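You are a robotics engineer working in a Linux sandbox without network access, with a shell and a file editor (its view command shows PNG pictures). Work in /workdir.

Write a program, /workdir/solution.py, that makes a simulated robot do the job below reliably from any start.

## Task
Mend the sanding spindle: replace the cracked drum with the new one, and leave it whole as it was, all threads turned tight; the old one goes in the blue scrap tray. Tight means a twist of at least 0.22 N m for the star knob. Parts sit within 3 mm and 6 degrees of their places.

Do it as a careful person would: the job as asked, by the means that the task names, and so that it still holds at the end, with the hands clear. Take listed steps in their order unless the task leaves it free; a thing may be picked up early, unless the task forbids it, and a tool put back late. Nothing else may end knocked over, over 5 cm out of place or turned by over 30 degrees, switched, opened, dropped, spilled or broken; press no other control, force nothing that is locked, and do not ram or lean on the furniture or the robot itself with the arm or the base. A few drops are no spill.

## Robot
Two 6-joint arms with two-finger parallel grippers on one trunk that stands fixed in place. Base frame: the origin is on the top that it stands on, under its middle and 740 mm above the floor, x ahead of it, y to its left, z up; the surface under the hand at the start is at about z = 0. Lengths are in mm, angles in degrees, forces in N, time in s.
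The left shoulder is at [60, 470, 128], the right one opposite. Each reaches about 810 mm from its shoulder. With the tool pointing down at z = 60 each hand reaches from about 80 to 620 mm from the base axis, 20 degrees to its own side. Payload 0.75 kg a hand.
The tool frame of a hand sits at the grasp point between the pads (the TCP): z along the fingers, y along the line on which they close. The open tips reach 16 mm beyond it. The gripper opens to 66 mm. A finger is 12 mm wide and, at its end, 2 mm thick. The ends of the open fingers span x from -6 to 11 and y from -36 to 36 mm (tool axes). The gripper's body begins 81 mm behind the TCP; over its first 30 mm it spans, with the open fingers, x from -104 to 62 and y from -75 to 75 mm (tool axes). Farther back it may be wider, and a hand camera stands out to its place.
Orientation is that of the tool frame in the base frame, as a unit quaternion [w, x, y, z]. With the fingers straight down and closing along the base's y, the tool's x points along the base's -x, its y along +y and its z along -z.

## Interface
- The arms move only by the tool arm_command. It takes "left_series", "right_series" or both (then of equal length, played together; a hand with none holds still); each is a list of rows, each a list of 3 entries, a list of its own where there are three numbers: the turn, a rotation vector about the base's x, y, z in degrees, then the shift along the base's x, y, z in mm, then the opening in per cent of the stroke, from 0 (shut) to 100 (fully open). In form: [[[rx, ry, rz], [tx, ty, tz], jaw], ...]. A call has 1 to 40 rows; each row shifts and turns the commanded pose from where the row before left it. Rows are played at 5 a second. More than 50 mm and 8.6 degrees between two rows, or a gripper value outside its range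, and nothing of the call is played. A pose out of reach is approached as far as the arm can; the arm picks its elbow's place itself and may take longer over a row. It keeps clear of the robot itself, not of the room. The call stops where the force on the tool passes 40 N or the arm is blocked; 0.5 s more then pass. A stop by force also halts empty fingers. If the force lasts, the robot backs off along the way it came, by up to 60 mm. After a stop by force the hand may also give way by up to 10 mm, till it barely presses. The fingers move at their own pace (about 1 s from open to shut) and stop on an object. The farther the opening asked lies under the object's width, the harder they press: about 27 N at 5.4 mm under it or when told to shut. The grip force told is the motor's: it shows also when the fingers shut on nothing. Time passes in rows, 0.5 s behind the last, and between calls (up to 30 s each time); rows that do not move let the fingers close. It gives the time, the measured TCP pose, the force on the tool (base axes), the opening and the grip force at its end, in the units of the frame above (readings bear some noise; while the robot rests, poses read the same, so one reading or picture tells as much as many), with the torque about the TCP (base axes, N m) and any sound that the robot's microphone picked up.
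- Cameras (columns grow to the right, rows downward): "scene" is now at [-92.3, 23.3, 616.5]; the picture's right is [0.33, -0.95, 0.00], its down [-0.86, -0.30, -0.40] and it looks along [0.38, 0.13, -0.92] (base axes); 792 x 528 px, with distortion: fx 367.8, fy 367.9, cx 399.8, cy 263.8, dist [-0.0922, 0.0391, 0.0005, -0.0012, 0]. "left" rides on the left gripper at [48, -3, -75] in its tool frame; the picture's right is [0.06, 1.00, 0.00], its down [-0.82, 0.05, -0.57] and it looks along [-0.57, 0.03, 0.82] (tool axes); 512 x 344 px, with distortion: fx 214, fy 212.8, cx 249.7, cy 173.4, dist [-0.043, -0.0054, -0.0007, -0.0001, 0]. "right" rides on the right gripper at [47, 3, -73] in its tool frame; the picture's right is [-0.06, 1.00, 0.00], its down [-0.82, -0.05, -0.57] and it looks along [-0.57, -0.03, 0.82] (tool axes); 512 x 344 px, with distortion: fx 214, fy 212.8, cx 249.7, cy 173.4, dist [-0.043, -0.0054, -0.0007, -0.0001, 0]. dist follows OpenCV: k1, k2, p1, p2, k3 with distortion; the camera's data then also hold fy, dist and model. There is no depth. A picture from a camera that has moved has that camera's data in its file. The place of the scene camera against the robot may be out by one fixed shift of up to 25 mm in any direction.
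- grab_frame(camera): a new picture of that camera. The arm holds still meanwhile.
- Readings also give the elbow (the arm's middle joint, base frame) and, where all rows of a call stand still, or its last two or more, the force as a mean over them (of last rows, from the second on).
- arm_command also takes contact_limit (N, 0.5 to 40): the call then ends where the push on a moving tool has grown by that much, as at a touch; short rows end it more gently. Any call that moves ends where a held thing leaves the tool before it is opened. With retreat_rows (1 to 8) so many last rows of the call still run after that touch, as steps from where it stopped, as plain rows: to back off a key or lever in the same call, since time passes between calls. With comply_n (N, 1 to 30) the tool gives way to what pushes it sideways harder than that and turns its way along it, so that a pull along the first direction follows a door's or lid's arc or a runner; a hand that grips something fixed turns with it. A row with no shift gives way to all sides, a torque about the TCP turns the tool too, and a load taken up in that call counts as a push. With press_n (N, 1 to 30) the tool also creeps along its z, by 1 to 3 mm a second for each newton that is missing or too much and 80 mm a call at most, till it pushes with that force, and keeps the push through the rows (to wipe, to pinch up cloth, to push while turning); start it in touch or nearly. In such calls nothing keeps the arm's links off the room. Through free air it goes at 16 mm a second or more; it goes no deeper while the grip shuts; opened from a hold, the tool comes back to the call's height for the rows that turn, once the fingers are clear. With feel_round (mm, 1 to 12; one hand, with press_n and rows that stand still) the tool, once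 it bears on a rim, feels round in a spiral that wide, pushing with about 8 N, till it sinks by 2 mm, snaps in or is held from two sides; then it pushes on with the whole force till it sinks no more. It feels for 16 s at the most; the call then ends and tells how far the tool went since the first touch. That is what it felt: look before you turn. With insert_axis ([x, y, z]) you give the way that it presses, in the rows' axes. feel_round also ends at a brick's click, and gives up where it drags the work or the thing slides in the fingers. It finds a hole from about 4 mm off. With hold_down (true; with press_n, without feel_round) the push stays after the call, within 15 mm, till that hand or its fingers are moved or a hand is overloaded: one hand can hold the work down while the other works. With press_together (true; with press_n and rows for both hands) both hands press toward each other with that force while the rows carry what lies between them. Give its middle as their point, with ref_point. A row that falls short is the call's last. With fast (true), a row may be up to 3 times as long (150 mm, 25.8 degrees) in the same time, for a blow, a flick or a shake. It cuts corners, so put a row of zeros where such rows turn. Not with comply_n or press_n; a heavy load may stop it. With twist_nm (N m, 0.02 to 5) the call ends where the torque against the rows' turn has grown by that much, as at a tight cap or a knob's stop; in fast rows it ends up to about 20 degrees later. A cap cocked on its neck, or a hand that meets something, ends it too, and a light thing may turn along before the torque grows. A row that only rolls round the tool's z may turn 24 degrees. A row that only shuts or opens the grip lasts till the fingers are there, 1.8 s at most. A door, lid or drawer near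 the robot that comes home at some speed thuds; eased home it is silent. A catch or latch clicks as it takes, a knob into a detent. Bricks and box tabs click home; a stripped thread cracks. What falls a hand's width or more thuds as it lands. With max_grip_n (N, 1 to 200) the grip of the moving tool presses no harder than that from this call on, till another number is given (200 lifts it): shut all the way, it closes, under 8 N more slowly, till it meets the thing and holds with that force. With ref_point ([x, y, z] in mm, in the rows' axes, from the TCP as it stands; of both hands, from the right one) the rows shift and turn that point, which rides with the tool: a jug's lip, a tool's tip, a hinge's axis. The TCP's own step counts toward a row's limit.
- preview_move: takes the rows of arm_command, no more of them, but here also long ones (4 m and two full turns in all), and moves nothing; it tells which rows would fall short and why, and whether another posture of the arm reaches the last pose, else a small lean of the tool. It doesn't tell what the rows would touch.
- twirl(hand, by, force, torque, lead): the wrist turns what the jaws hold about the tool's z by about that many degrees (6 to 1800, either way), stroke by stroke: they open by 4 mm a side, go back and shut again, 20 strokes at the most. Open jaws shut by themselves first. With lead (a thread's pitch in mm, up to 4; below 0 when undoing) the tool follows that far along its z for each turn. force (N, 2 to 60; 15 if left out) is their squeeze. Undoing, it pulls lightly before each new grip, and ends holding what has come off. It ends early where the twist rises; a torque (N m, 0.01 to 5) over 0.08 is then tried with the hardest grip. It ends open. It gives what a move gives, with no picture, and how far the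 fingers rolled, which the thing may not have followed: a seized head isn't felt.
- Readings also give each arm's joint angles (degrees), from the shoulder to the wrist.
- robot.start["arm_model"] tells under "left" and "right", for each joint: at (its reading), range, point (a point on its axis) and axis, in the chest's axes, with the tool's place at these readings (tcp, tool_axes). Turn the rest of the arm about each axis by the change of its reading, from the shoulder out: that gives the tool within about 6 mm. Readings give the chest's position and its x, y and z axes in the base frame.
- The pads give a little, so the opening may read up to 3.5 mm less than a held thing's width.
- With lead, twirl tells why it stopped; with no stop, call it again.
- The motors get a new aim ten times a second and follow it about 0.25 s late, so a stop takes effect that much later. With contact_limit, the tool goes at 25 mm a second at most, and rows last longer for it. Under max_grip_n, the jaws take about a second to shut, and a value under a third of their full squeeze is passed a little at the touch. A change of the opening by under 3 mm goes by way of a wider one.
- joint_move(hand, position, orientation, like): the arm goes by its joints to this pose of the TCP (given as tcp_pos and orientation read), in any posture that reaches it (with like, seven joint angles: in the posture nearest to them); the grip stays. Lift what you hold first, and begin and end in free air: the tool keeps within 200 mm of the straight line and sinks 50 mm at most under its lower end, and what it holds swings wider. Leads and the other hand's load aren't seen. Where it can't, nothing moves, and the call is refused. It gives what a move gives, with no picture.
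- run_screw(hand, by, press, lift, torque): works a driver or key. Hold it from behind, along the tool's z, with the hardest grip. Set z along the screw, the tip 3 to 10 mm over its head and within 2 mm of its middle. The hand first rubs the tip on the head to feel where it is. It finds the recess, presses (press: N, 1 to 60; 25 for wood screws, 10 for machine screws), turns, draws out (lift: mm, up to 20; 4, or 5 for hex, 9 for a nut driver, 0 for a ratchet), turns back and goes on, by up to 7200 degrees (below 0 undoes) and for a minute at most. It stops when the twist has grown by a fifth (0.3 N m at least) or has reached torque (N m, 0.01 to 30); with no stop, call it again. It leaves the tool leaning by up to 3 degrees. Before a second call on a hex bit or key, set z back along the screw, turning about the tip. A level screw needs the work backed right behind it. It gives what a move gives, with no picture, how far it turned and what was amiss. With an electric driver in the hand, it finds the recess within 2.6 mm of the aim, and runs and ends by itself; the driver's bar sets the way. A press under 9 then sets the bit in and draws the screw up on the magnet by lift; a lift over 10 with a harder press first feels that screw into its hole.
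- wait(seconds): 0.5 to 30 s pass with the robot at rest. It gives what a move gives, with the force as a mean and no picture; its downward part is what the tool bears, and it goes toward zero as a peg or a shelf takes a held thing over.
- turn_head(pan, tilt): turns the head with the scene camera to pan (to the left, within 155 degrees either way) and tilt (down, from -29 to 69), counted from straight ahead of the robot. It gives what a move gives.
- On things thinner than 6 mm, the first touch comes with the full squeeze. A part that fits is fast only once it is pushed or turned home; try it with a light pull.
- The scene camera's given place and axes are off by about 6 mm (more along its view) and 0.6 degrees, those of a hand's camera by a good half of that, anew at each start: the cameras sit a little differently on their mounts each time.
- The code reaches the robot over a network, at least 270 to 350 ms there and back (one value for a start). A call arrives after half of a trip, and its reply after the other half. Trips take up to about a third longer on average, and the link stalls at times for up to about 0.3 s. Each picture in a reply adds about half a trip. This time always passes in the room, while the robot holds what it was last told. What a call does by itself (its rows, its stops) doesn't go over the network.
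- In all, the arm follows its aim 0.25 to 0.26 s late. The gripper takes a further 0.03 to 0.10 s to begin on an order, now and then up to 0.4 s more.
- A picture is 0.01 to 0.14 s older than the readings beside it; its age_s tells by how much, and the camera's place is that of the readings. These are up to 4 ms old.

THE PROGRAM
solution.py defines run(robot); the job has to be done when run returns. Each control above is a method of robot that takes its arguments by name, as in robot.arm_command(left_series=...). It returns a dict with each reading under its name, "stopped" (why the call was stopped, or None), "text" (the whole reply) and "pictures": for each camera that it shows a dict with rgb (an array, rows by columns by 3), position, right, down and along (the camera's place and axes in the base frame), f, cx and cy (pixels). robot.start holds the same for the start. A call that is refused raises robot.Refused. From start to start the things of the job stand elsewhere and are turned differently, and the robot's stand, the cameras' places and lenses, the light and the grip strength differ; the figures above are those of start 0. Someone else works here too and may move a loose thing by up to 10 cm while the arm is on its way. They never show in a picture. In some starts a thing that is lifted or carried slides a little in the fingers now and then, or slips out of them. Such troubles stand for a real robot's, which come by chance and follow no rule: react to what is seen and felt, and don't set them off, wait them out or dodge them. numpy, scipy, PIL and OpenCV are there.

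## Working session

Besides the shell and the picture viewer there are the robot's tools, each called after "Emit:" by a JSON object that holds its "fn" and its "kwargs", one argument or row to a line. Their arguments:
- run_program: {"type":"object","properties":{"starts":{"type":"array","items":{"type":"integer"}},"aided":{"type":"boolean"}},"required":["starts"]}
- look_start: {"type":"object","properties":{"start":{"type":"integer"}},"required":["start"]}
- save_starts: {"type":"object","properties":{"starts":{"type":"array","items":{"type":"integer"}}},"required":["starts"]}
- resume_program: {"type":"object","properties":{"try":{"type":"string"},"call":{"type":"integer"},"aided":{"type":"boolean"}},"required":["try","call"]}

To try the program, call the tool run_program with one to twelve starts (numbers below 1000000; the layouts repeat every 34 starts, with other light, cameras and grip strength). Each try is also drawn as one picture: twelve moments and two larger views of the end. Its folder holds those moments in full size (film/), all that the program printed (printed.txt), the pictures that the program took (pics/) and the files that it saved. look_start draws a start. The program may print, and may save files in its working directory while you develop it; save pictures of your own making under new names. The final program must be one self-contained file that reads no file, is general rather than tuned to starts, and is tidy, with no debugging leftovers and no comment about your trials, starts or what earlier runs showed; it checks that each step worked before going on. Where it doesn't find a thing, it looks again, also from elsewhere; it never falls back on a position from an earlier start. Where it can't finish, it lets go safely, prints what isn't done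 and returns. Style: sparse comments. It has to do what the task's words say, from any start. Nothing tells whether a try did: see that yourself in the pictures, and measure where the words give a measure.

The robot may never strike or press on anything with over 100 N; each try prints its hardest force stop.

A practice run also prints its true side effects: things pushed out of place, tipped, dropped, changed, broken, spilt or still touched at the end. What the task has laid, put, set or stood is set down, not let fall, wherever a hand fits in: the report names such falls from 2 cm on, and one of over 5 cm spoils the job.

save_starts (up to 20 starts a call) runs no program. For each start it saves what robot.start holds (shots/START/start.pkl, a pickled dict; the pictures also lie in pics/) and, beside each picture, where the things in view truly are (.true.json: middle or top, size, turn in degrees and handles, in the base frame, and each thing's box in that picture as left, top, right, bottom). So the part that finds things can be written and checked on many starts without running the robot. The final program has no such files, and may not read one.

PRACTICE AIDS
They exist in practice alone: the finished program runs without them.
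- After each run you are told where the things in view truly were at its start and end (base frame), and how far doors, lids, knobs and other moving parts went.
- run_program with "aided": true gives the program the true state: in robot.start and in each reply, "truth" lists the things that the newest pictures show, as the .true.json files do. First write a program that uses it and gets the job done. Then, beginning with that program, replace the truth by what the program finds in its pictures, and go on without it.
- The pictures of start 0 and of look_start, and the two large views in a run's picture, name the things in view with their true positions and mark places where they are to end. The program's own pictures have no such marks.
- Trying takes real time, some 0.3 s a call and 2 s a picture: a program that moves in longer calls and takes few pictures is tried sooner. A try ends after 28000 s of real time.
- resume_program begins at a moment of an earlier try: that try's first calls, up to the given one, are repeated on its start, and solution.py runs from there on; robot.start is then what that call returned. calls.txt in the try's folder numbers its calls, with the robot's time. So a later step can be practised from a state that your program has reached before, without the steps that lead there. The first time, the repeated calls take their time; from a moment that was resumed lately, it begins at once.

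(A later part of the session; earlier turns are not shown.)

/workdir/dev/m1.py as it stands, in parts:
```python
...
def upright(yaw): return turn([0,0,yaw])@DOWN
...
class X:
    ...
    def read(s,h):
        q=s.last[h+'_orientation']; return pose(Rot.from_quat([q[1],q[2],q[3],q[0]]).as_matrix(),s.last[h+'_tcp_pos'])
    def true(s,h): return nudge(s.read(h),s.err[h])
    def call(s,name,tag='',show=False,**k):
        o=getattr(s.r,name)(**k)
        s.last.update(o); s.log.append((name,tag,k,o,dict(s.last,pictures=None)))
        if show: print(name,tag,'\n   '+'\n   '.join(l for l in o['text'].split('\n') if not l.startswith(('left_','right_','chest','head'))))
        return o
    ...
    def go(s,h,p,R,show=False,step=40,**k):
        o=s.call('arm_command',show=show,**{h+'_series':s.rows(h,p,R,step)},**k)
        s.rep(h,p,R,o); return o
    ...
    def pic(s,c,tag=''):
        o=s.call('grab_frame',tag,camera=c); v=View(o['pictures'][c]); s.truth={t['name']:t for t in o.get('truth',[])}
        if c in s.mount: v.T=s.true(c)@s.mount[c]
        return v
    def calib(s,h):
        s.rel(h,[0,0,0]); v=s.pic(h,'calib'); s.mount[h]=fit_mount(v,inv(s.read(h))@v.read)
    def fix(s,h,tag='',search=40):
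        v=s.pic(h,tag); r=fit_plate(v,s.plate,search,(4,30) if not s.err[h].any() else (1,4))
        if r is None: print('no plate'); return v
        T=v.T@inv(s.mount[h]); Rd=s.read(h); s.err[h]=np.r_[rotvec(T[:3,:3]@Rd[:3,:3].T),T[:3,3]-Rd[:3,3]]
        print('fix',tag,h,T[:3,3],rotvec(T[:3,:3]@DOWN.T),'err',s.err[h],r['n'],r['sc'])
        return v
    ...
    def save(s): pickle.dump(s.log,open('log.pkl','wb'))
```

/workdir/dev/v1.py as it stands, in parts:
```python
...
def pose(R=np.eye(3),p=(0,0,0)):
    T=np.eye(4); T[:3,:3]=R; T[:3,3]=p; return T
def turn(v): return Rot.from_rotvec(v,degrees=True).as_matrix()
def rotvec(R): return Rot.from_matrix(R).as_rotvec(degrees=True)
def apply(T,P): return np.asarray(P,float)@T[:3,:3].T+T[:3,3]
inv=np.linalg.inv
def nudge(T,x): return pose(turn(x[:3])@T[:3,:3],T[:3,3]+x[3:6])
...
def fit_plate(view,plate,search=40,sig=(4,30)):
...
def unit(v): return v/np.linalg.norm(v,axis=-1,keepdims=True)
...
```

View /tmp/a.png

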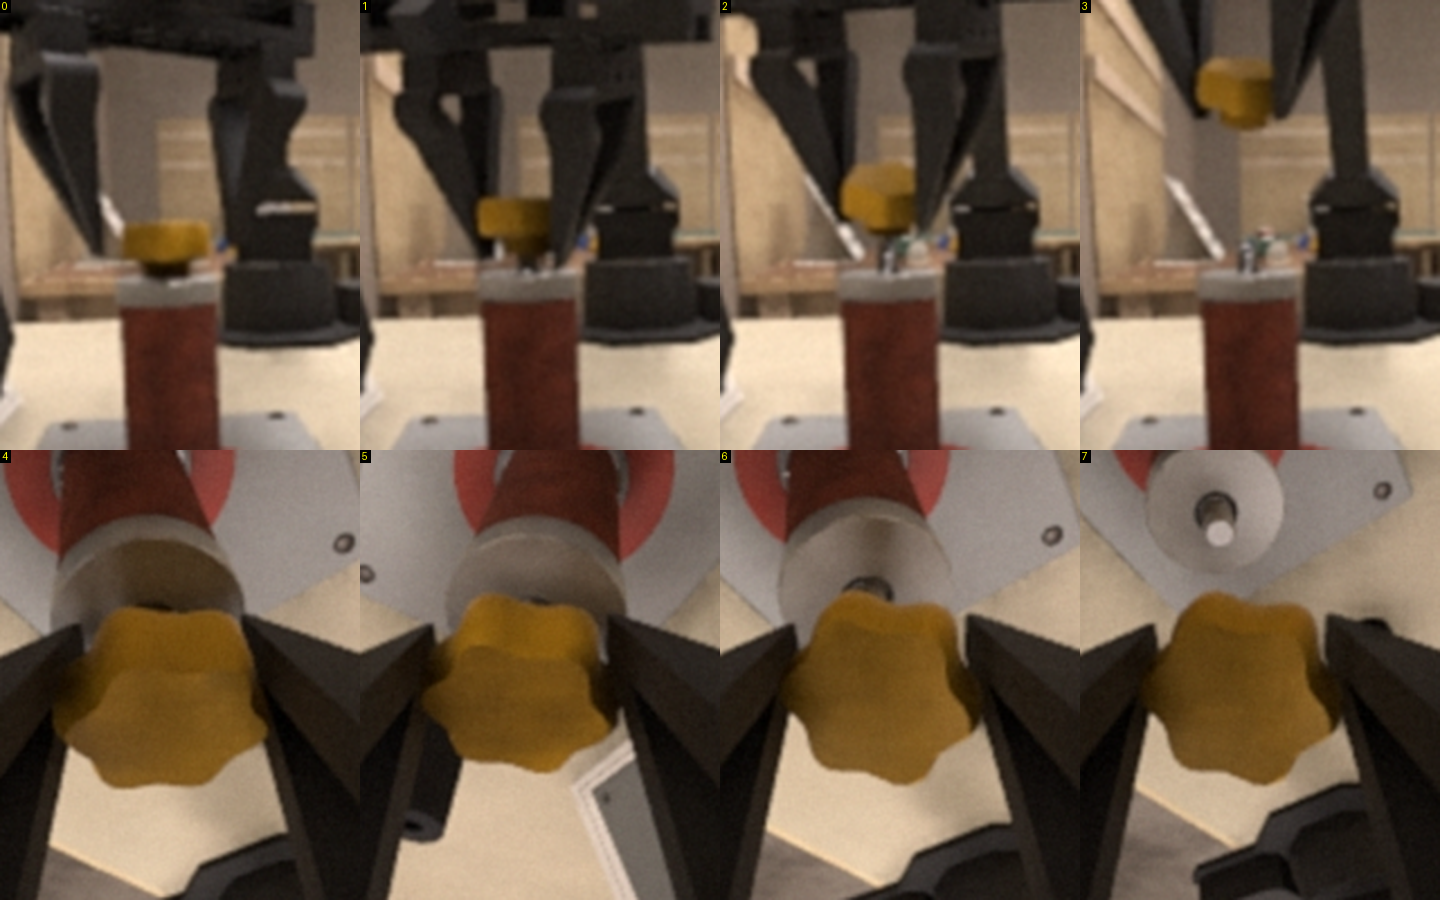

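```bash
cd /workdir; cat > dev/cmdtrack.py <<'EOF'
import sys; sys.path.insert(0,'/workdir/dev')
from v1 import *
import pickle
np.set_printoptions(precision=1, suppress=True, linewidth=200,floatmode='fixed',sign=' ')
log=pickle.load(open(sys.argv[1],'rb')); h='right'
def rd(o):
    q=o[h+'_orientation']; return pose(Rot.from_quat([q[1],q[2],q[3],q[0]]).as_matrix(),o[h+'_tcp_pos'])
C=rd(log[0][3])
for i,L in enumerate(log):
    n,t,k,o=L[:4]
    if n=='arm_command' and h+'_series' in k:
        for w,d,j in k[h+'_series']: C=nudge(C,np.r_[w,d])
        T=rd(o); 
        if i<int(sys.argv[2]): print(i+1,'step',np.sum([r[1] for r in k[h+'_series']],0),'meas-cmd',T[:3,3]-C[:3,3],rotvec(T[:3,:3]@C[:3,:3].T),'F',np.array(o[h+'_contact_force']),np.array(o[h+'_joint angles'])[[0,1,3,4,5]],o[h+'_grip_width'])
EOF
python3 dev/cmdtrack.py runs/003_start0/log.pkl 50; python3 dev/cmdtrack.py runs/005_start0/log.pkl 45
```

```text
2 step [-130.2  148.2   -0.4] meas-cmd [-2.3 -0.4 -2.2] [-0.3 -0.2  0.5] F [ -5.0 -15.3  -9.1] [ 75.4  26.6  41.5  -0.2 112.2] 65.9
4 step [ 0.0  0.0  0.0] meas-cmd [-2.0 -0.1 -1.5] [-0.2 -0.2  0.2] F [ -3.7 -14.3  -9.2] [ 75.4  26.6  41.4  -0.3 112.2] 65.9
5 step [ 0.0  0.0  0.0] meas-cmd [-1.9 -0.1 -1.4] [-0.2 -0.3  0.2] F [ -2.8 -14.6  -8.7] [ 75.4  26.6  41.3  -0.3 112.2] 65.9
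6 step [ 0.0  0.0  0.0] meas-cmd [-1.8  0.0 -1.4] [-0.2 -0.3  0.2] F [ -3.8 -13.6  -7.7] [ 75.4  26.6  41.3  -0.3 112.2] 65.9
7 step [ 1.0  0.0  0.0] meas-cmd [-2.2 -0.1 -1.4] [-0.2 -0.3  0.1] F [ -4.1 -10.9  -5.0] [ 75.3  26.6  41.3  -0.3 112.2] 65.9
8 step [ 1.0  0.0  0.0] meas-cmd [-2.6  0.0 -1.2] [-0.2 -0.3  0.1] F [ -3.7 -11.4  -6.5] [ 75.3  26.7  41.2  -0.3 112.2] 65.9
9 step [ 1.0  0.0  0.0] meas-cmd [-2.0  0.1 -1.2] [-0.1 -0.3  0.0] F [ -4.9 -16.6 -10.4] [ 75.1  26.8  41.0  -0.3 112.2] 65.9
10 step [ 1.0  0.0  0.0] meas-cmd [-1.9 -0.2 -1.4] [-0.1 -0.3  0.0] F [-1.6 -4.1 -0.5] [ 75.0  26.8  41.0  -0.3 112.2] 65.9
11 step [-1.0  0.0  0.0] meas-cmd [-0.9 -0.2 -1.5] [-0.1 -0.3  0.0] F [ 0.5 -0.3  1.1] [ 75.0  26.8  41.0  -0.3 112.2] 65.9
12 step [-1.0  0.0  0.0] meas-cmd [ 0.2 -0.2 -1.5] [-0.1 -0.3  0.0] F [-0.1 -1.7 -2.2] [ 74.9  26.8  41.0  -0.3 112.2] 65.9
13 step [-1.0  0.0  0.0] meas-cmd [ 0.3  0.1 -1.4] [-0.1 -0.3 -0.1] F [ 1.1  4.9  4.5] [ 75.0  26.8  41.0  -0.3 112.2] 65.9
14 step [-1.0  0.0  0.0] meas-cmd [ 0.9  0.2 -1.6] [-0.1 -0.3 -0.1] F [-1.1 -6.2 -2.8] [ 75.1  26.8  41.0  -0.3 112.2] 65.9
15 step [ 0.0  1.0  0.0] meas-cmd [ 0.7 -1.0 -1.6] [-0.2 -0.3 -0.1] F [ -4.0 -13.2  -9.0] [ 75.2  26.8  41.0  -0.3 112.3] 65.9
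16 step [ 0.0  1.0  0.0] meas-cmd [ 0.4 -1.9 -1.5] [-0.1 -0.3 -0.1] F [ -2.5 -11.8  -8.3] [ 75.2  26.8  41.0  -0.3 112.3] 65.9
17 step [ 0.0  1.0  0.0] meas-cmd [ 0.3 -1.6 -1.7] [-0.1 -0.3 -0.1] F [ -4.4 -17.1 -10.5] [ 75.2  27.2  40.4  -0.3 112.5] 65.9
18 step [ 0.0  1.0  0.0] meas-cmd [ 0.4 -2.3 -1.5] [-0.1 -0.3 -0.1] F [ -4.0 -16.1  -9.7] [ 75.2  27.3  40.2  -0.3 112.5] 65.9
19 step [ 0.0 -1.0  0.0] meas-cmd [ 0.1 -1.1 -1.5] [-0.1 -0.3 -0.1] F [ -5.0 -15.9 -10.6] [ 75.2  27.3  40.1  -0.3 112.6] 65.9
20 step [ 0.0 -1.0  0.0] meas-cmd [ 0.2 -0.1 -1.4] [-0.0 -0.3 -0.1] F [-1.3 -5.2 -2.6] [ 75.2  27.3  40.0  -0.3 112.6] 65.9
21 step [ 0.0 -1.0  0.0] meas-cmd [ 0.0  1.1 -2.8] [-0.3 -0.3 -0.1] F [  4.0  10.9   7.6] [ 75.3  27.3  40.4  -0.3 112.5] 65.9
22 step [ 0.0 -1.0  0.0] meas-cmd [ 0.1  1.8 -4.6] [-0.5 -0.2 -0.1] F [  4.3  15.3   8.7] [ 75.3  27.3  40.8  -0.3 112.3] 65.9
23 step [ 0.0  0.0  1.0] meas-cmd [ 0.1  1.7 -5.6] [-0.5 -0.2 -0.1] F [ 2.2  5.1  1.5] [ 75.3  27.3  40.8  -0.3 112.3] 65.9
24 step [ 0.0  0.0  1.0] meas-cmd [-0.1  0.9 -5.4] [-0.6 -0.2 -0.1] F [-2.6 -9.7 -8.4] [ 75.3  27.3  40.6  -0.3 112.7] 65.9
25 step [ 0.0  0.0  1.0] meas-cmd [-0.2  0.6 -5.2] [-0.5 -0.2 -0.1] F [ -3.0 -10.6  -9.7] [ 75.3  27.3  40.4  -0.3 112.8] 65.9
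26 step [ 0.0  0.0  1.0] meas-cmd [-0.2  0.5 -5.1] [-0.5 -0.2 -0.1] F [ -2.7 -10.7  -8.4] [ 75.3  27.3  40.1  -0.3 113.0] 65.9
27 step [ 0.0  0.0 -1.0] meas-cmd [-0.3  0.4 -2.3] [-0.3 -0.3 -0.1] F [-0.5 -6.1 -4.4] [ 75.3  27.3  39.7  -0.3 113.2] 65.9
28 step [ 0.0  0.0 -1.0] meas-cmd [-0.2  0.5 -1.2] [-0.3 -0.3 -0.1] F [ 0.7  2.1  2.0] [ 75.3  27.3  39.7  -0.3 113.2] 65.9
29 step [ 0.0  0.0 -1.0] meas-cmd [ 0.0  1.1 -1.8] [-0.2 -0.3 -0.1] F [  2.8  11.6   9.2] [ 75.3  27.3  40.0  -0.3 112.8] 65.9
30 step [ 0.0  0.0 -1.0] meas-cmd [-0.1  1.3 -3.4] [-0.5 -0.3 -0.1] F [  3.2  13.9   8.6] [ 75.3  27.3  40.6  -0.3 112.5] 65.9
31 step [  0.1  -1.3 -40.6] meas-cmd [-1.6  1.7 -8.5] [-1.3 -0.2  0.0] F [  4.6  18.6   6.9] [ 75.3  23.3  56.2  -0.1 101.3] 65.9
33 step [  1.5  -0.4 -34.9] meas-cmd [-2.7  1.7 -8.9] [-1.1 -0.2  0.2] F [  4.2  16.6   3.4] [ 75.2  21.6  65.7   0.1  92.7] 65.9
35 step [  1.1   0.0 -29.6] meas-cmd [-1.8 -0.6 -6.5] [-0.9 -0.2  0.2] F [  3.4  14.7   2.3] [ 74.8  21.1  71.6   0.1  87.1] 65.9
38 step [-0.9  2.3 27.6] meas-cmd [-0.9 -2.0 -1.4] [-0.1  0.5  0.0] F [ -3.8 -13.4  -6.2] [ 74.4  21.5  64.8   1.3  93.8] 65.9
40 step [-0.9  1.4 -5.1] meas-cmd [ 0.9 -1.6  1.5] [-0.2  1.1 -0.4] F [ 0.8  1.5  2.6] [ 74.5  21.9  64.6   0.9  93.5] 65.9
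42 step [-1.8 -0.4 -2.9] meas-cmd [ 0.0 -1.1  1.7] [-0.9  1.2 -0.4] F [ 0.0 -1.9  0.4] [ 75.0  21.9  65.1   0.5  93.2] 65.9
5 step [-160.1  -31.8  -34.1] meas-cmd [-2.1  0.9  3.7] [-0.3 -0.0  0.3] F [ 2.5  7.5  4.8] [ 72.1 -13.7  99.8  -0.1  94.2] 65.9
6 step [ 0.0  0.0  0.0] meas-cmd [-2.1  0.5  3.2] [-0.3 -0.1  0.3] F [ 2.7  8.2  5.1] [ 72.2 -13.7 100.0  -0.1  94.2] 65.9
8 step [ 32.0 179.5 -33.4] meas-cmd [-0.9 -2.3 -1.2] [-0.6 -0.3 -0.1] F [ -2.0 -12.4  -6.1] [74.9 21.5 62.8 -0.2 95.8] 65.9
10 step [  0.4  -5.4 -12.0] meas-cmd [-1.5  0.3 -2.3] [-1.1 -0.7  0.3] F [ 1.0  6.3  2.8] [75.0 21.7 65.0 -0.4 94.8] 65.9
12 step [  1.6  -0.8 -33.9] meas-cmd [-0.8 -0.3 -3.6] [-1.6 -0.7  0.1] F [  3.5  12.2   2.5] [ 74.2  21.7  71.6   0.7  88.3] 65.9
14 step [ -0.6   1.6 -26.7] meas-cmd [-0.7 -2.7 -1.6] [-1.5 -0.8 -0.2] F [ 2.1  9.3  4.3] [ 74.2  21.7  76.5   0.8  83.0] 65.9
16 step [-0.1  3.1 -1.9] meas-cmd [-0.5 -5.4 -0.1] [-1.4 -1.1 -0.3] F [-2.4 -6.4 -0.6] [ 74.2  21.7  76.6   0.8  82.8] 65.9
19 step [ 0.0  0.0  0.0] meas-cmd [ 0.6 -4.3 -0.5] [-1.1 -1.0  0.2] F [-3.0 -8.2 -0.7] [ 74.0  21.8  76.4   0.8  82.7] 37.8
21 step [ 0.0  0.0  1.0] meas-cmd [-0.8 -4.2 -0.4] [-2.8 -0.2 -0.4] F [ 0.0  4.7  6.7] [74.6 22.6 75.0 -0.2 84.5] 37.8
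23 step [ 0.0  0.0  5.0] meas-cmd [-0.7 -4.2 -5.4] [-2.8 -0.2 -0.3] F [-1.9 -5.9 -0.7] [74.6 22.6 75.0 -0.1 84.5] 37.8
25 step [ 0.0  0.0 -5.0] meas-cmd [-0.8 -4.2 -0.4] [-2.8 -0.2 -0.3] F [ 2.1  5.3  8.8] [74.6 22.6 75.0 -0.1 84.4] 37.8
26 step [ 0.0  0.0  0.0] meas-cmd [-0.2 -1.8 -0.3] [-2.1 -0.3 -0.2] F [ 1.7  5.8  3.6] [ 74.6  22.6  75.1   0.0  83.7] 55.6
27 step [ 0.0  0.0  0.0] meas-cmd [-0.7 -1.5 -6.3] [-1.7 -0.6  0.7] F [  4.2  15.0   1.2] [ 74.2  23.7  74.4   1.0  84.5] 55.6
28 step [ 0.0  0.0  0.0] meas-cmd [-0.8 -1.6 -6.4] [-1.7 -0.6  0.2] F [  3.2  12.5   0.5] [ 74.2  23.7  74.5   1.0  84.4] 37.4
30 step [ 0.0  0.0  1.0] meas-cmd [ 0.8 -1.0 -5.0] [-2.7 -0.4 -0.7] F [ 2.8  9.7  1.1] [74.8 24.3 73.0 -0.8 86.0] 37.4
32 step [ 0.0  0.0  5.0] meas-cmd [  0.8  -1.1 -10.0] [-2.6 -0.2 -0.5] F [ -1.8  -8.2 -16.8] [74.8 24.3 73.0 -0.7 86.0] 37.4
34 step [ 0.0  0.0 -5.0] meas-cmd [ 0.8 -1.1 -5.0] [-2.6 -0.2 -0.4] F [  3.0  11.3   2.3] [74.8 24.3 73.0 -0.7 86.0] 37.4
35 step [ 0.0  0.0  0.0] meas-cmd [ 0.1 -0.7 -5.0] [-2.6 -0.3 -0.3] F [  4.2  12.5   2.8] [74.9 24.3 73.1 -0.7 85.9] 56.5
36 step [ 0.0  0.0  0.0] meas-cmd [-0.6 -1.8 -7.3] [-1.9 -0.6  0.3] F [  4.7  15.8   1.3] [ 74.3  25.2  72.1   0.7  87.4] 56.5
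37 step [ 0.0  0.0  0.0] meas-cmd [-0.4 -2.4 -7.3] [-1.9 -0.6  0.2] F [ 2.6  9.2 -0.7] [ 74.3  25.1  72.3   0.7  87.3] 37.6
39 step [ 0.0  0.0  1.0] meas-cmd [ 1.0 -0.5 -5.4] [-2.5 -0.4 -0.5] F [  3.7  17.5   1.7] [75.0 25.8 70.6 -1.1 88.8] 37.4
41 step [ 0.0  0.0  5.0] meas-cmd [  1.0  -0.5 -10.4] [-2.5 -0.3 -0.2] F [ 2.2  8.9 -8.9] [75.0 25.8 70.6 -1.2 88.8] 37.4
43 step [ 0.0  0.0 -5.0] meas-cmd [ 0.9 -0.5 -5.4] [-2.5 -0.3 -0.2] F [  4.8  15.8   1.8] [75.0 25.8 70.6 -1.2 88.7] 37.4
44 step [ 0.0  0.0  0.0] meas-cmd [-0.0 -0.8 -5.8] [-2.6 -0.1  0.2] F [  3.5  14.3   2.0] [75.0 25.8 70.7 -0.9 88.7] 56.5
45 step [ 0.0  0.0  0.0] meas-cmd [ 0.2 -1.7 -6.5] [-2.1 -0.3  0.4] F [  5.1  16.7   2.4] [ 74.3  26.6  69.5   0.6  90.4] 56.5
```

```bash
cd /workdir; cat > dev/kin.py <<'EOF'
import sys; sys.path.insert(0,'/workdir/dev')
from v1 import *
import pickle
IDX=[0,1,3,4,5,6]
def model(h,s=0):
    return pickle.load(open(f'/workdir/shots/{s}/start.pkl','rb'))['arm_model'][h]
def fk(m,q):
    T=np.eye(4); ax=[];pt=[]
    for k,i in enumerate(IDX):
        a=unit(np.array(m['axis'][i])); p=np.array(m['point'][i]); ax.append(T[:3,:3]@a); pt.append(apply(T,p))
        R=turn(a*(q[k]-m['at'][i])); T=T@pose(R,p-R@p)
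    u,_,v=np.linalg.svd(np.array(m['tool_axes']).T)
    T=T@pose(u@v,m['tcp']); ax=np.array(ax); pt=np.array(pt)
    J=np.r_[ax.T,np.cross(ax,T[:3,3]-pt).T*np.pi/180]
    T[2,3]+=128; return T,J
def ik(m,T,q):
    q=np.array(q,float)
    for i in range(20):
        A,J=fk(m,q); q+=np.linalg.solve(J,np.r_[rotvec(T[:3,:3]@A[:3,:3].T),T[:3,3]-A[:3,3]])
    return q
def rd(o,h):
    q=o[h+'_orientation']; return pose(Rot.from_quat([q[1],q[2],q[3],q[0]]).as_matrix(),o[h+'_tcp_pos'])
def tau(o,h,J): return J[:3].T@o[h+'_moment']+J[3:].T@o[h+'_contact_force']*180/np.pi/1000
if __name__=='__main__':
    np.set_printoptions(precision=2, suppress=True, linewidth=200,floatmode='fixed',sign=' ')
    log=pickle.load(open(sys.argv[1],'rb')); h='right'; m=model(h,int(sys.argv[3]) if len(sys.argv)>3 else 0)
    C=rd(log[0][3],h)
    for i,L in enumerate(log):
        n,t,k,o=L[:4]
        if n=='arm_command' and h+'_series' in k:
            for w,d,j in k[h+'_series']: C=nudge(C,np.r_[w,d])
            T=rd(o,h); q=np.array(o[h+'_joint angles'])[IDX]; A,J=fk(m,q); q=ik(m,T,q); qc=ik(m,C,q)
            if i<int(sys.argv[2]): print('%2d'%(i+1),'q-qc',q-qc,'tau',tau(o,h,J))
EOF
python3 dev/kin.py runs/003_start0/log.pkl 50
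```

```text
 2 q-qc [ 0.39 -0.32  0.99 -0.33 -0.40 -0.19] tau [ 0.45  1.72  3.90  0.23  3.16 -0.01]
 4 q-qc [ 0.36 -0.23  0.69 -0.30 -0.30  0.01] tau [ 0.03  2.01  3.85  0.08  2.95 -0.06]
 5 q-qc [ 0.39 -0.24  0.70 -0.42 -0.32  0.00] tau [-0.42  1.75  3.70 -0.10  2.96 -0.05]
 6 q-qc [ 0.38 -0.20  0.62 -0.42 -0.29 -0.01] tau [ 0.17  1.38  3.34  0.11  2.80 -0.07]
 7 q-qc [ 0.43 -0.27  0.75 -0.42 -0.34  0.15] tau [ 0.59  0.60  2.46  0.30  2.38 -0.04]
 8 q-qc [ 0.48 -0.25  0.67 -0.42 -0.29  0.20] tau [ 0.32  1.20  2.87  0.18  2.41 -0.01]
 9 q-qc [ 0.40 -0.30  0.75 -0.39 -0.43  0.25] tau [ 0.26  1.97  4.18  0.17  3.26 -0.06]
10 q-qc [ 0.37 -0.43  1.01 -0.39 -0.56  0.23] tau [ 0.21 -0.41  0.55  0.12  0.91  0.01]
11 q-qc [ 0.26 -0.35  0.89 -0.39 -0.52  0.11] tau [-0.24 -0.44 -0.19 -0.04  0.13 -0.02]
12 q-qc [ 0.12 -0.24  0.72 -0.39 -0.45 -0.02] tau [-0.14  0.64  0.63  0.01  0.21 -0.02]
13 q-qc [ 0.12 -0.12  0.48 -0.39 -0.35  0.09] tau [ 0.15 -1.08 -1.44  0.11 -0.76 -0.05]
14 q-qc [ 0.05 -0.05  0.42 -0.39 -0.35  0.02] tau [-0.18  0.15  1.14 -0.06  1.07 -0.07]
15 q-qc [ 0.05 -0.35  0.92 -0.42 -0.44  0.01] tau [ 0.26  1.83  3.45  0.16  2.52 -0.04]
16 q-qc [ 0.05 -0.81  1.68 -0.39 -0.84  0.01] tau [-0.27  1.94  3.28 -0.06  2.34 -0.02]
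17 q-qc [ 0.07 -0.76  1.64 -0.39 -0.86  0.03] tau [-0.02  1.96  4.20  0.06  3.30 -0.05]
18 q-qc [ 0.04 -0.98  1.98 -0.39 -0.97 -0.00] tau [-0.11  1.74  3.86  0.01  3.08 -0.02]
19 q-qc [ 0.11 -0.58  1.29 -0.39 -0.69  0.07] tau [ 0.36  2.14  4.10  0.22  3.09 -0.02]
20 q-qc [ 0.12 -0.34  0.86 -0.36 -0.61  0.09] tau [-0.03  0.19  0.98  0.04  0.88 -0.01]
21 q-qc [ 0.21  0.27  0.13 -0.45 -0.15  0.15] tau [-0.46 -1.55 -2.87 -0.14 -2.07 -0.04]
22 q-qc [ 0.19  0.43  0.22 -0.37 -0.27  0.17] tau [-0.10 -1.44 -3.58 -0.04 -2.94 -0.01]
23 q-qc [ 0.19  0.25  0.74 -0.37 -0.60  0.16] tau [-0.33 -0.02 -1.05 -0.12 -1.25 -0.05]
24 q-qc [ 0.20  0.11  0.93 -0.40 -0.55  0.16] tau [ 0.02  2.15  2.96  0.07  1.76 -0.01]
25 q-qc [ 0.19 -0.12  1.28 -0.37 -0.78  0.16] tau [ 0.11  2.62  3.41  0.07  1.97 -0.02]
26 q-qc [ 0.18 -0.15  1.32 -0.37 -0.78  0.16] tau [-0.03  1.94  2.98  0.06  1.92 -0.03]
27 q-qc [ 0.23  0.06  0.37 -0.46 -0.19  0.16] tau [-0.47  1.08  1.69 -0.12  1.18 -0.03]
28 q-qc [ 0.22  0.28 -0.22 -0.46  0.19  0.15] tau [-0.00 -0.39 -0.53  0.04 -0.24 -0.06]
29 q-qc [ 0.20  0.28 -0.09 -0.42 -0.05  0.15] tau [ 0.16 -2.19 -3.29  0.09 -2.12 -0.04]
30 q-qc [ 0.24  0.38  0.07 -0.49 -0.09  0.18] tau [ 0.23 -1.65 -3.42  0.11 -2.64 -0.01]
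31 q-qc [ 0.48  0.94  0.17 -0.56  0.05  0.37] tau [ 0.13 -0.97 -4.60 -0.07 -3.61 -0.00]
33 q-qc [ 0.60  0.94  0.24 -0.53 -0.14  0.34] tau [ 0.05 -0.25 -4.09 -0.02 -3.31  0.03]
35 q-qc [ 0.39  0.45  0.54 -0.46 -0.17  0.18] tau [ 0.25 -0.22 -3.74  0.09 -2.83  0.01]
38 q-qc [-0.13 -0.32  0.77  0.40 -0.19 -0.15] tau [ 0.09  1.61  4.17 -0.08  2.58 -0.00]
40 q-qc [-0.60  0.09 -0.42  1.03  0.80 -0.17] tau [-0.15 -0.83 -0.82  0.07 -0.08 -0.03]
42 q-qc [-0.41  0.75 -1.49  0.89  1.96  0.02] tau [-0.25 -0.49  0.04 -0.17  0.19  0.02]
```

```bash
cd /workdir; cat > dev/e3.py <<'EOF'
def run(robot):
    x=X(robot); th={t['name']:t for t in robot.start['truth']}
    c=np.array(th['star knob']['centre'][:2]+[0.]); x.plate=pose(p=c)
    h='right'; rng=np.random.default_rng(0)
    x.rep=lambda *a,**k:None
    def seq(rows,tag,vis=True):
        x.call('arm_command',right_series=[[list(map(float,r[3:6])) if len(r)>3 else [0,0,0],list(map(float,r[:3])),100] for r in rows])
        T=x.read(h); s=''
        if vis:
            v=x.pic(h); r=fit_plate(v,x.plate,20,(1,4)); A=v.T@inv(x.mount[h])
            s=f' vis-read {apply(A,[0,0,60])-apply(x.true(h),[0,0,60])}'
        print(tag,T[:3,3]-T0[:3,3],rotvec(T[:3,:3]@T0[:3,:3].T),np.array(x.last['right_contact_force']),np.array(x.last['right_moment']),s)
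    try:
        x.go('left',[200,330,250],upright(-90))
        x.go('right',[150,-200,250],upright(0))
        x.calib('right')
        R=upright(0)
        x.go('right',c+[0,0,220],R); x.fix('right')
        x.go('right',c+[0,0,200],R); x.fix('right')
        T0=x.read(h)
        for k in range(2):
          for d in ([0,0,20],[0,0,-20],[20,0,0],[-20,0,0],[0,20,0],[0,-20,0]):
            d=np.array(d); seq([d,-d/2,-d/2],f'from {d}',k==0)
        for d in ([0,0,20],[0,0,-20],[20,0,0],[-20,0,0],[0,20,0],[0,-20,0]):
            d=np.array(d); seq([d]+[-d/8]*8,f'slow from {d}',False)
        for k in range(5):
            d=unit(rng.normal(size=3))*20
            a=np.array([1,1,1.]); b=np.array([1,-1,1.]); path=[d,d*0]+[s*a for s in (5,-4,3,-2,1.2,-.6)]+[d*0]
            seq(np.diff([d*0]+path,axis=0),'dither')
        for k in range(5):
            d=unit(rng.normal(size=3))*20
            path=[d,d*0]+[r*np.array([np.cos(i*np.pi/2),np.sin(i*np.pi/2),np.cos(i*np.pi/2+1)]) for i,r in enumerate(np.linspace(5,.3,16))]+[d*0]
            seq(np.diff([d*0]+path,axis=0),'spiral',False)
    finally: x.save()
EOF
cat dev/v1.py dev/m1.py dev/e3.py > solution.py
```

```text
(no output)
```

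Emit:
{"fn": "run_program", "kwargs": {
  "starts": [0],
  "aided": true
}}

```text
start 0: the program ran to its end; ended at 86 s after 47 calls; force stops 0; side effects: none; picture: runs/006_start0/film.png
truly, at the start (base frame, mm): new drum middle [193.0, -207.0, 38.0], turned -36.0 degrees; sanding sleeve middle [180.0, -20.0, 61.0], turned -90.0 degrees; clamp washer middle [180.0, -20.0, 105.0], turned -90.0 degrees; star knob middle [180.0, -20.0, 123.0], turned -90.0 degrees; blue scrap tray top [120.0, 250.0, 4.0], turned -90.0 degrees; leaflet middle [401.0, -4.0, 133.0], turned -94.0 degrees; scrap tray middle [120.0, 250.0, 18.0], turned -90.0 degrees
truly, at the end (base frame, mm): new drum middle [193.0, -207.0, 38.0], turned -36.0 degrees; sanding sleeve middle [180.0, -20.0, 61.0], turned -90.0 degrees; clamp washer middle [180.0, -20.0, 105.0], turned -90.0 degrees; star knob middle [180.0, -20.0, 123.0], turned -90.0 degrees; blue scrap tray top [120.0, 250.0, 4.0], turned -90.0 degrees; leaflet middle [401.0, -4.0, 133.0], turned -94.0 degrees; scrap tray middle [120.0, 250.0, 18.0], turned -90.0 degrees
.06  0.03]  vis-read [ 0.2  -0.17  0.06]
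from [-20   0   0] [ 1.4 -3.7 -9.7] [-0.94  0.41  0.24] [-1.5 -3.9 -4.5] [ 0.14 -0.08 -0.05]  vis-read [ 0.78  0.09 -0.25]
from [ 0 20  0] [  1.8   0.5 -11.9] [-0.94  0.41  0.47] [ 4.3 17.   3.2] [-0.21  0.06 -0.02]  vis-read [ 0.49  0.28 -0.7 ]
from [  0 -20   0] [ 1.5 -3.9 -4.1] [-0.12  0.11  0.46] [ -3.2 -12.2  -6.4] [ 0.2  -0.07  0.  ]  vis-read [0.35 0.55 0.06]
from [ 0  0 20] [ 1.3 -1.  -0.5] [0.23 0.13 0.46] [1.5 2.9 4.5] [-0.24  0.06 -0.02] 
from [  0   0 -20] [ 1.  -1.6 -4.3] [-0.12  0.11  0.46] [ -4.  -14.   -5.8] [ 0.23 -0.04 -0.02] 
from [20  0  0] [ 2.1  0.1 -6.9] [-0.47  0.32  0.58] [ 2.4 10.4  4.7] [-0.21  0.03  0.  ] 
from [-20   0   0] [ 0.5 -2.4 -9.2] [-0.82  0.42  0.36] [-1.9 -6.1 -5.8] [ 0.26 -0.11 -0.04] 
from [ 0 20  0] [  2.1   0.6 -11.5] [-0.94  0.41  0.47] [ 3.6 16.7  3.6] [-0.18  0.06  0.03] 
from [  0 -20   0] [ 2.4 -2.9 -6.2] [-0.12  0.11  0.46] [ -4.3 -12.3  -6.3] [ 0.23 -0.09  0.  ] 
slow from [ 0  0 20] [ 2.  -0.3 -1.7] [-0.    0.12  0.35] [2.  5.1 5. ] [-0.22  0.06 -0.01] 
slow from [  0   0 -20] [ 1.4 -2.3 -8.4] [-0.71  0.42  0.35] [-2.7 -7.4 -4.4] [ 0.25 -0.09  0.02] 
slow from [20  0  0] [ 3.2 -0.2 -9.5] [-0.82  0.42  0.47] [ 4.2 14.6  4.6] [-0.27  0.07  0.03] 
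slow from [-20   0   0] [ 1.1 -1.5 -6.6] [-0.47  0.32  0.47] [-3.6 -9.1 -5.7] [ 0.23 -0.07  0.01] 
slow from [ 0 20  0] [  1.4   1.3 -12. ] [-1.05  0.41  0.47] [ 4.9 17.3  4.1] [-0.25  0.08 -0.06] 
slow from [  0 -20   0] [ 3.1 -2.5 -3. ] [-0.12  0.11  0.46] [ -2.5 -13.   -5. ] [ 0.23 -0.09  0.  ] 
dither [ 2.2 -0.1 -7.1] [-0.59  0.32  0.47] [1.6 6.  2.8] [-0.22  0.06  0.  ]  vis-read [0.64 0.13 0.03]
dither [ 2.7 -1.5 -7.2] [-0.47  0.32  0.47] [-1.1 -8.5 -4.3] [ 0.14 -0.07  0.03]  vis-read [ 0.36 -0.14  0.07]
dither [ 1.8  0.2 -9.9] [-0.82  0.3   0.47] [3.  7.5 1. ] [-0.1   0.01 -0.02]  vis-read [-0.2  -0.39 -0.08]
dither [ 2.  -1.  -6.9] [-0.7   0.31  0.47] [-1.2 -6.5 -3.9] [ 0.07 -0.03  0.01]  vis-read [ 0.34  0.22 -0.22]
dither [ 2.1 -1.2 -7.4] [-0.59  0.32  0.35] [-3.1 -6.8 -6.1] [ 0.24 -0.05  0.  ]  vis-read [ 0.37  0.16 -0.19]
spiral [ 1.5 -0.6 -6.1] [-0.47  0.32  0.47] [-0.9 -2.1 -2.8] [0.07 0.02 0.  ] 
spiral [ 1.7 -0.3 -7.7] [-0.59  0.32  0.47] [0.8 5.3 0.9] [-0.11  0.    0.  ] 
spiral [ 2.  -0.2 -7. ] [-0.59  0.32  0.47] [1.9 2.8 0.3] [ 0.01  0.   -0.01] 
spiral [ 1.9  0.  -7.3] [-0.47  0.32  0.47] [1.3 6.5 3.1] [-0.2   0.07  0.02] 
spiral [ 2.3 -0.2 -6.6] [-0.47  0.32  0.47] [-1.1 -3.7 -3. ] [ 0.15 -0.06 -0.01]
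```

```bash
cd /workdir; cut -c1-200 $(ls -d runs/* | tail -1)/printed.txt | head -18
```

```text
mount [ 53.32   2.39 -80.71] 60 0.14360716537006168
fix  right [173.06 -15.88 216.56] [ 0.6  -1.47 -6.35] err [ 0.73 -1.25 -6.23 -3.64  7.32 -3.34] 50 [0.95, 0.95, 0.97, 0.96]
fix  right [180.85 -19.28 201.73] [ 0.45 -0.24 -0.24] err [ 0.69 -1.25 -6.09 -3.45  6.32 -3.47] 48 [0.96, 0.96, 0.98, 0.97]
from [ 0  0 20] [-0.2  0.1 -3.2] [-0.59  0.32  0.35] [2.4 7.3 4.1] [-0.24 -0.02 -0.03]  vis-read [ 0.39 -0.21 -0.16]
from [  0   0 -20] [  0.7  -1.7 -11.3] [-0.94  0.41  0.47] [-2.3 -4.9 -5.5] [ 0.23 -0.09 -0.04]  vis-read [ 0.71 -0.33 -0.06]
from [20  0  0] [ 3.1  0.1 -6.3] [-0.58  0.32  0.58] [ 4.1 12.1  4.2] [-0.24  0.06  0.03]  vis-read [ 0.2  -0.17  0.06]
from [-20   0   0] [ 1.4 -3.7 -9.7] [-0.94  0.41  0.24] [-1.5 -3.9 -4.5] [ 0.14 -0.08 -0.05]  vis-read [ 0.78  0.09 -0.25]
from [ 0 20  0] [  1.8   0.5 -11.9] [-0.94  0.41  0.47] [ 4.3 17.   3.2] [-0.21  0.06 -0.02]  vis-read [ 0.49  0.28 -0.7 ]
from [  0 -20   0] [ 1.5 -3.9 -4.1] [-0.12  0.11  0.46] [ -3.2 -12.2  -6.4] [ 0.2  -0.07  0.  ]  vis-read [0.35 0.55 0.06]
from [ 0  0 20] [ 1.3 -1.  -0.5] [0.23 0.13 0.46] [1.5 2.9 4.5] [-0.24  0.06 -0.02] 
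from [  0   0 -20] [ 1.  -1.6 -4.3] [-0.12  0.11  0.46] [ -4.  -14.   -5.8] [ 0.23 -0.04 -0.02] 
from [20  0  0] [ 2.1  0.1 -6.9] [-0.47  0.32  0.58] [ 2.4 10.4  4.7] [-0.21  0.03  0.  ] 
from [-20   0   0] [ 0.5 -2.4 -9.2] [-0.82  0.42  0.36] [-1.9 -6.1 -5.8] [ 0.26 -0.11 -0.04] 
from [ 0 20  0] [  2.1   0.6 -11.5] [-0.94  0.41  0.47] [ 3.6 16.7  3.6] [-0.18  0.06  0.03] 
from [  0 -20   0] [ 2.4 -2.9 -6.2] [-0.12  0.11  0.46] [ -4.3 -12.3  -6.3] [ 0.23 -0.09  0.  ] 
slow from [ 0  0 20] [ 2.  -0.3 -1.7] [-0.    0.12  0.35] [2.  5.1 5. ] [-0.22  0.06 -0.01] 
slow from [  0   0 -20] [ 1.4 -2.3 -8.4] [-0.71  0.42  0.35] [-2.7 -7.4 -4.4] [ 0.25 -0.09  0.02] 
slow from [20  0  0] [ 3.2 -0.2 -9.5] [-0.82  0.42  0.47] [ 4.2 14.6  4.6] [-0.27  0.07  0.03] 
```

```bash
cd /workdir; cat > dev/e4.py <<'EOF'
def run(robot):
    x=X(robot); th={t['name']:t for t in robot.start['truth']}
    c=np.array(th['star knob']['centre'][:2]+[0.]); x.plate=pose(p=c)
    x.rep=lambda *a,**k:None
    x.log.append(('start','',{},dict(robot.start),None))
    try:
        x.go('left',[200,330,290],upright(0)); x.go('right',[200,-330,290],upright(0))
        x.calib('left'); x.calib('right')
        for h,sg in (('right',-1),('left',1)):
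            for p,yaw in (([0,0,280],0),([0,0,220],0),([0,0,170],0),([0,0,170],90),([0,0,220],90),([0,0,280],90),([0,0,220],170),([0,0,220],-70),
                          ([0,130,220],45),([0,130,130],90),([0,250,200],90),([-110,180,220],45),([-110,180,130],45),([-60,300,220],70),([60,150,220],90)):
                x.go(h,c+np.array(p)*[1,sg,1],upright(-sg*yaw)); x.pic(h,'data')
            x.go(h,[200,330*sg,290],upright(0))
    finally: x.save()
EOF
cat dev/v1.py dev/m1.py dev/e4.py > solution.py
```

```text
(no output)
```

Emit:
{"fn": "run_program", "kwargs": {
  "starts": [0,2,3,12,16,21],
  "aided": true
}}

```text
start 0: the program ran to its end; ended at 92 s after 68 calls; force stops 0; side effects: none; picture: runs/007_start0/film.png
truly, at the start (base frame, mm): new drum middle [193.0, -207.0, 38.0], turned -36.0 degrees; sanding sleeve middle [180.0, -20.0, 61.0], turned -90.0 degrees; clamp washer middle [180.0, -20.0, 105.0], turned -90.0 degrees; star knob middle [180.0, -20.0, 123.0], turned -90.0 degrees; blue scrap tray top [120.0, 250.0, 4.0], turned -90.0 degrees; leaflet middle [401.0, -4.0, 133.0], turned -94.0 degrees; scrap tray middle [120.0, 250.0, 18.0], turned -90.0 degrees
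truly, at the end (base frame, mm): new drum middle [193.0, -207.0, 38.0], turned -36.0 degrees; sanding sleeve middle [180.0, -20.0, 61.0], turned -90.0 degrees; clamp washer middle [180.0, -20.0, 105.0], turned -90.0 degrees; star knob middle [180.0, -20.0, 123.0], turned -90.0 degrees; blue scrap tray top [120.0, 250.0, 4.0], turned -90.0 degrees; scrap tray middle [120.0, 250.0, 18.0], turned -90.0 degrees; leaflet middle [401.0, -4.0, 133.0], turned -94.0 degrees
mount [ 50.35  -1.75 -74.21] 57 0.1266092404168061
mount [ 53.28   2.4  -80.68] 60 0.149874314346952

start 2: the program ran to its end; ended at 92 s after 68 calls; force stops 0; side effects: none; picture: runs/007_start2/film.png
truly, at the start (base frame, mm): new drum middle [22.0, -196.0, 38.0], turned -44.0 degrees; sanding sleeve middle [180.0, -20.0, 61.0], turned -90.0 degrees; clamp washer middle [180.0, -20.0, 105.0], turned -90.0 degrees; star knob middle [180.0, -20.0, 123.0], turned -90.0 degrees; blue scrap tray top [120.0, 250.0, 4.0], turned -90.0 degrees; leaflet middle [355.0, 66.0, 133.0], turned -88.0 degrees; scrap tray middle [120.0, 250.0, 18.0], turned -90.0 degrees
truly, at the end (base frame, mm): new drum middle [22.0, -196.0, 38.0], turned -44.0 degrees; sanding sleeve middle [180.0, -20.0, 61.0], turned -90.0 degrees; clamp washer middle [180.0, -20.0, 105.0], turned -90.0 degrees; star knob middle [180.0, -20.0, 123.0], turned -90.0 degrees; blue scrap tray top [120.0, 250.0, 4.0], turned -90.0 degrees; scrap tray middle [120.0, 250.0, 18.0], turned -90.0 degrees; leaflet middle [355.0, 66.0, 133.0], turned -88.0 degrees
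mount [ 43.73  -1.8  -70.23] 36 0.10611433283521991
mount [ 48.22   3.1  -74.16] 60 0.19715324909611728

start 3: the program ran to its end; ended at 93 s after 68 calls; force stops 0; side effects: none; picture: runs/007_start3/film.png
truly, at the start (base frame, mm): new drum middle [190.0, -197.0, 38.0], turned 7.0 degrees; sanding sleeve middle [180.0, -20.0, 61.0], turned -90.0 degrees; clamp washer middle [180.0, -20.0, 105.0], turned -90.0 degrees; star knob middle [180.0, -20.0, 123.0], turned -90.0 degrees; blue scrap tray top [120.0, 250.0, 4.0], turned -90.0 degrees; leaflet middle [376.0, 73.0, 133.0], turned -87.0 degrees; scrap tray middle [120.0, 250.0, 18.0], turned -90.0 degrees
truly, at the end (base frame, mm): new drum middle [190.0, -197.0, 38.0], turned 7.0 degrees; sanding sleeve middle [180.0, -20.0, 61.0], turned -90.0 degrees; clamp washer middle [180.0, -20.0, 105.0], turned -90.0 degrees; star knob middle [180.0, -20.0, 123.0], turned -90.0 degrees; blue scrap tray top [120.0, 250.0, 4.0], turned -90.0 degrees; scrap tray middle [120.0, 250.0, 18.0], turned -90.0 degrees; leaflet middle [376.0, 73.0, 133.0], turned -87.0 degrees
mount [ 46.37  -1.73 -71.01] 45 0.33450444364911086
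mount [ 45.87   2.52 -67.43] 50 0.1685255126468005

start 12: the program ran to its end; ended at 86 s after 68 calls; force stops 0; side effects: none; picture: runs/007_start12/film.png
truly, at the start (base frame, mm): new drum middle [40.0, -108.0, 38.0], turned -50.0 degrees; sanding sleeve middle [180.0, -70.0, 61.0], turned -90.0 degrees; clamp washer middle [180.0, -70.0, 105.0], turned -90.0 degrees; star knob middle [180.0, -70.0, 123.0], turned -90.0 degrees; blue scrap tray top [120.0, 200.0, 4.0], turned -90.0 degrees; leaflet middle [368.0, -71.0, 133.0], turned -96.0 degrees; scrap tray middle [120.0, 200.0, 18.0], turned -90.0 degrees
truly, at the end (base frame, mm): new drum middle [40.0, -108.0, 38.0], turned -50.0 degrees; sanding sleeve middle [180.0, -70.0, 61.0], turned -90.0 degrees; clamp washer middle [180.0, -70.0, 105.0], turned -90.0 degrees; star knob middle [180.0, -70.0, 123.0], turned -90.0 degrees; blue scrap tray top [120.0, 200.0, 4.0], turned -90.0 degrees; scrap tray middle [120.0, 200.0, 18.0], turned -90.0 degrees; leaflet middle [368.0, -71.0, 133.0], turned -96.0 degrees
mount [ 46.46  -5.06 -67.01] 60 0.1986284420805236
mount [ 48.52   4.12 -77.87] 55 0.2120469667565219

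start 16: the program ran to its end; ended at 92 s after 68 calls; force stops 0; side effects: none; picture: runs/007_start16/film.png
truly, at the start (base frame, mm): new drum middle [23.0, -139.0, 38.0], turned -120.0 degrees; sanding sleeve middle [180.0, -20.0, 61.0], turned -90.0 degrees; clamp washer middle [180.0, -20.0, 105.0], turned -90.0 degrees; star knob middle [180.0, -20.0, 123.0], turned -90.0 degrees; blue scrap tray top [120.0, 250.0, 4.0], turned -90.0 degrees; leaflet middle [391.0, 88.0, 133.0], turned -89.0 degrees; scrap tray middle [120.0, 250.0, 18.0], turned -90.0 degrees
truly, at the end (base frame, mm): new drum middle [23.0, -139.0, 38.0], turned -120.0 degrees; sanding sleeve middle [180.0, -20.0, 61.0], turned -90.0 degrees; clamp washer middle [180.0, -20.0, 105.0], turned -90.0 degrees; star knob middle [180.0, -20.0, 123.0], turned -90.0 degrees; blue scrap tray top [120.0, 250.0, 4.0], turned -90.0 degrees; scrap tray middle [120.0, 250.0, 18.0], turned -90.0 degrees; leaflet middle [391.0, 88.0, 133.0], turned -89.0 degrees
mount [ 46.34  -3.57 -78.54] 58 0.4224055548134613
mount [ 47.6    0.27 -77.23] 60 0.10788671386426105

start 21: the program ran to its end; ended at 86 s after 68 calls; force stops 0; side effects: none; picture: runs/007_start21/film.png
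truly, at the start (base frame, mm): new drum middle [11.0, -93.0, 38.0], turned 139.0 degrees; sanding sleeve middle [180.0, -70.0, 61.0], turned -90.0 degrees; clamp washer middle [180.0, -70.0, 105.0], turned -90.0 degrees; star knob middle [180.0, -70.0, 123.0], turned -90.0 degrees; blue scrap tray top [120.0, 200.0, 4.0], turned -90.0 degrees; leaflet middle [379.0, -125.0, 133.0], turned -101.0 degrees; scrap tray middle [120.0, 200.0, 18.0], turned -90.0 degrees
truly, at the end (base frame, mm): new drum middle [11.0, -93.0, 38.0], turned 139.0 degrees; sanding sleeve middle [180.0, -70.0, 61.0], turned -90.0 degrees; clamp washer middle [180.0, -70.0, 105.0], turned -90.0 degrees; star knob middle [180.0, -70.0, 123.0], turned -90.0 degrees; blue scrap tray top [120.0, 200.0, 4.0], turned -90.0 degrees; scrap tray middle [120.0, 200.0, 18.0], turned -90.0 degrees; leaflet middle [379.0, -125.0, 133.0], turned -101.0 degrees
mount [ 45.77  -3.21 -76.84] 59 0.1321632909053139
mount [ 43.38   1.6  -71.86] 54 0.3339363447866494
```

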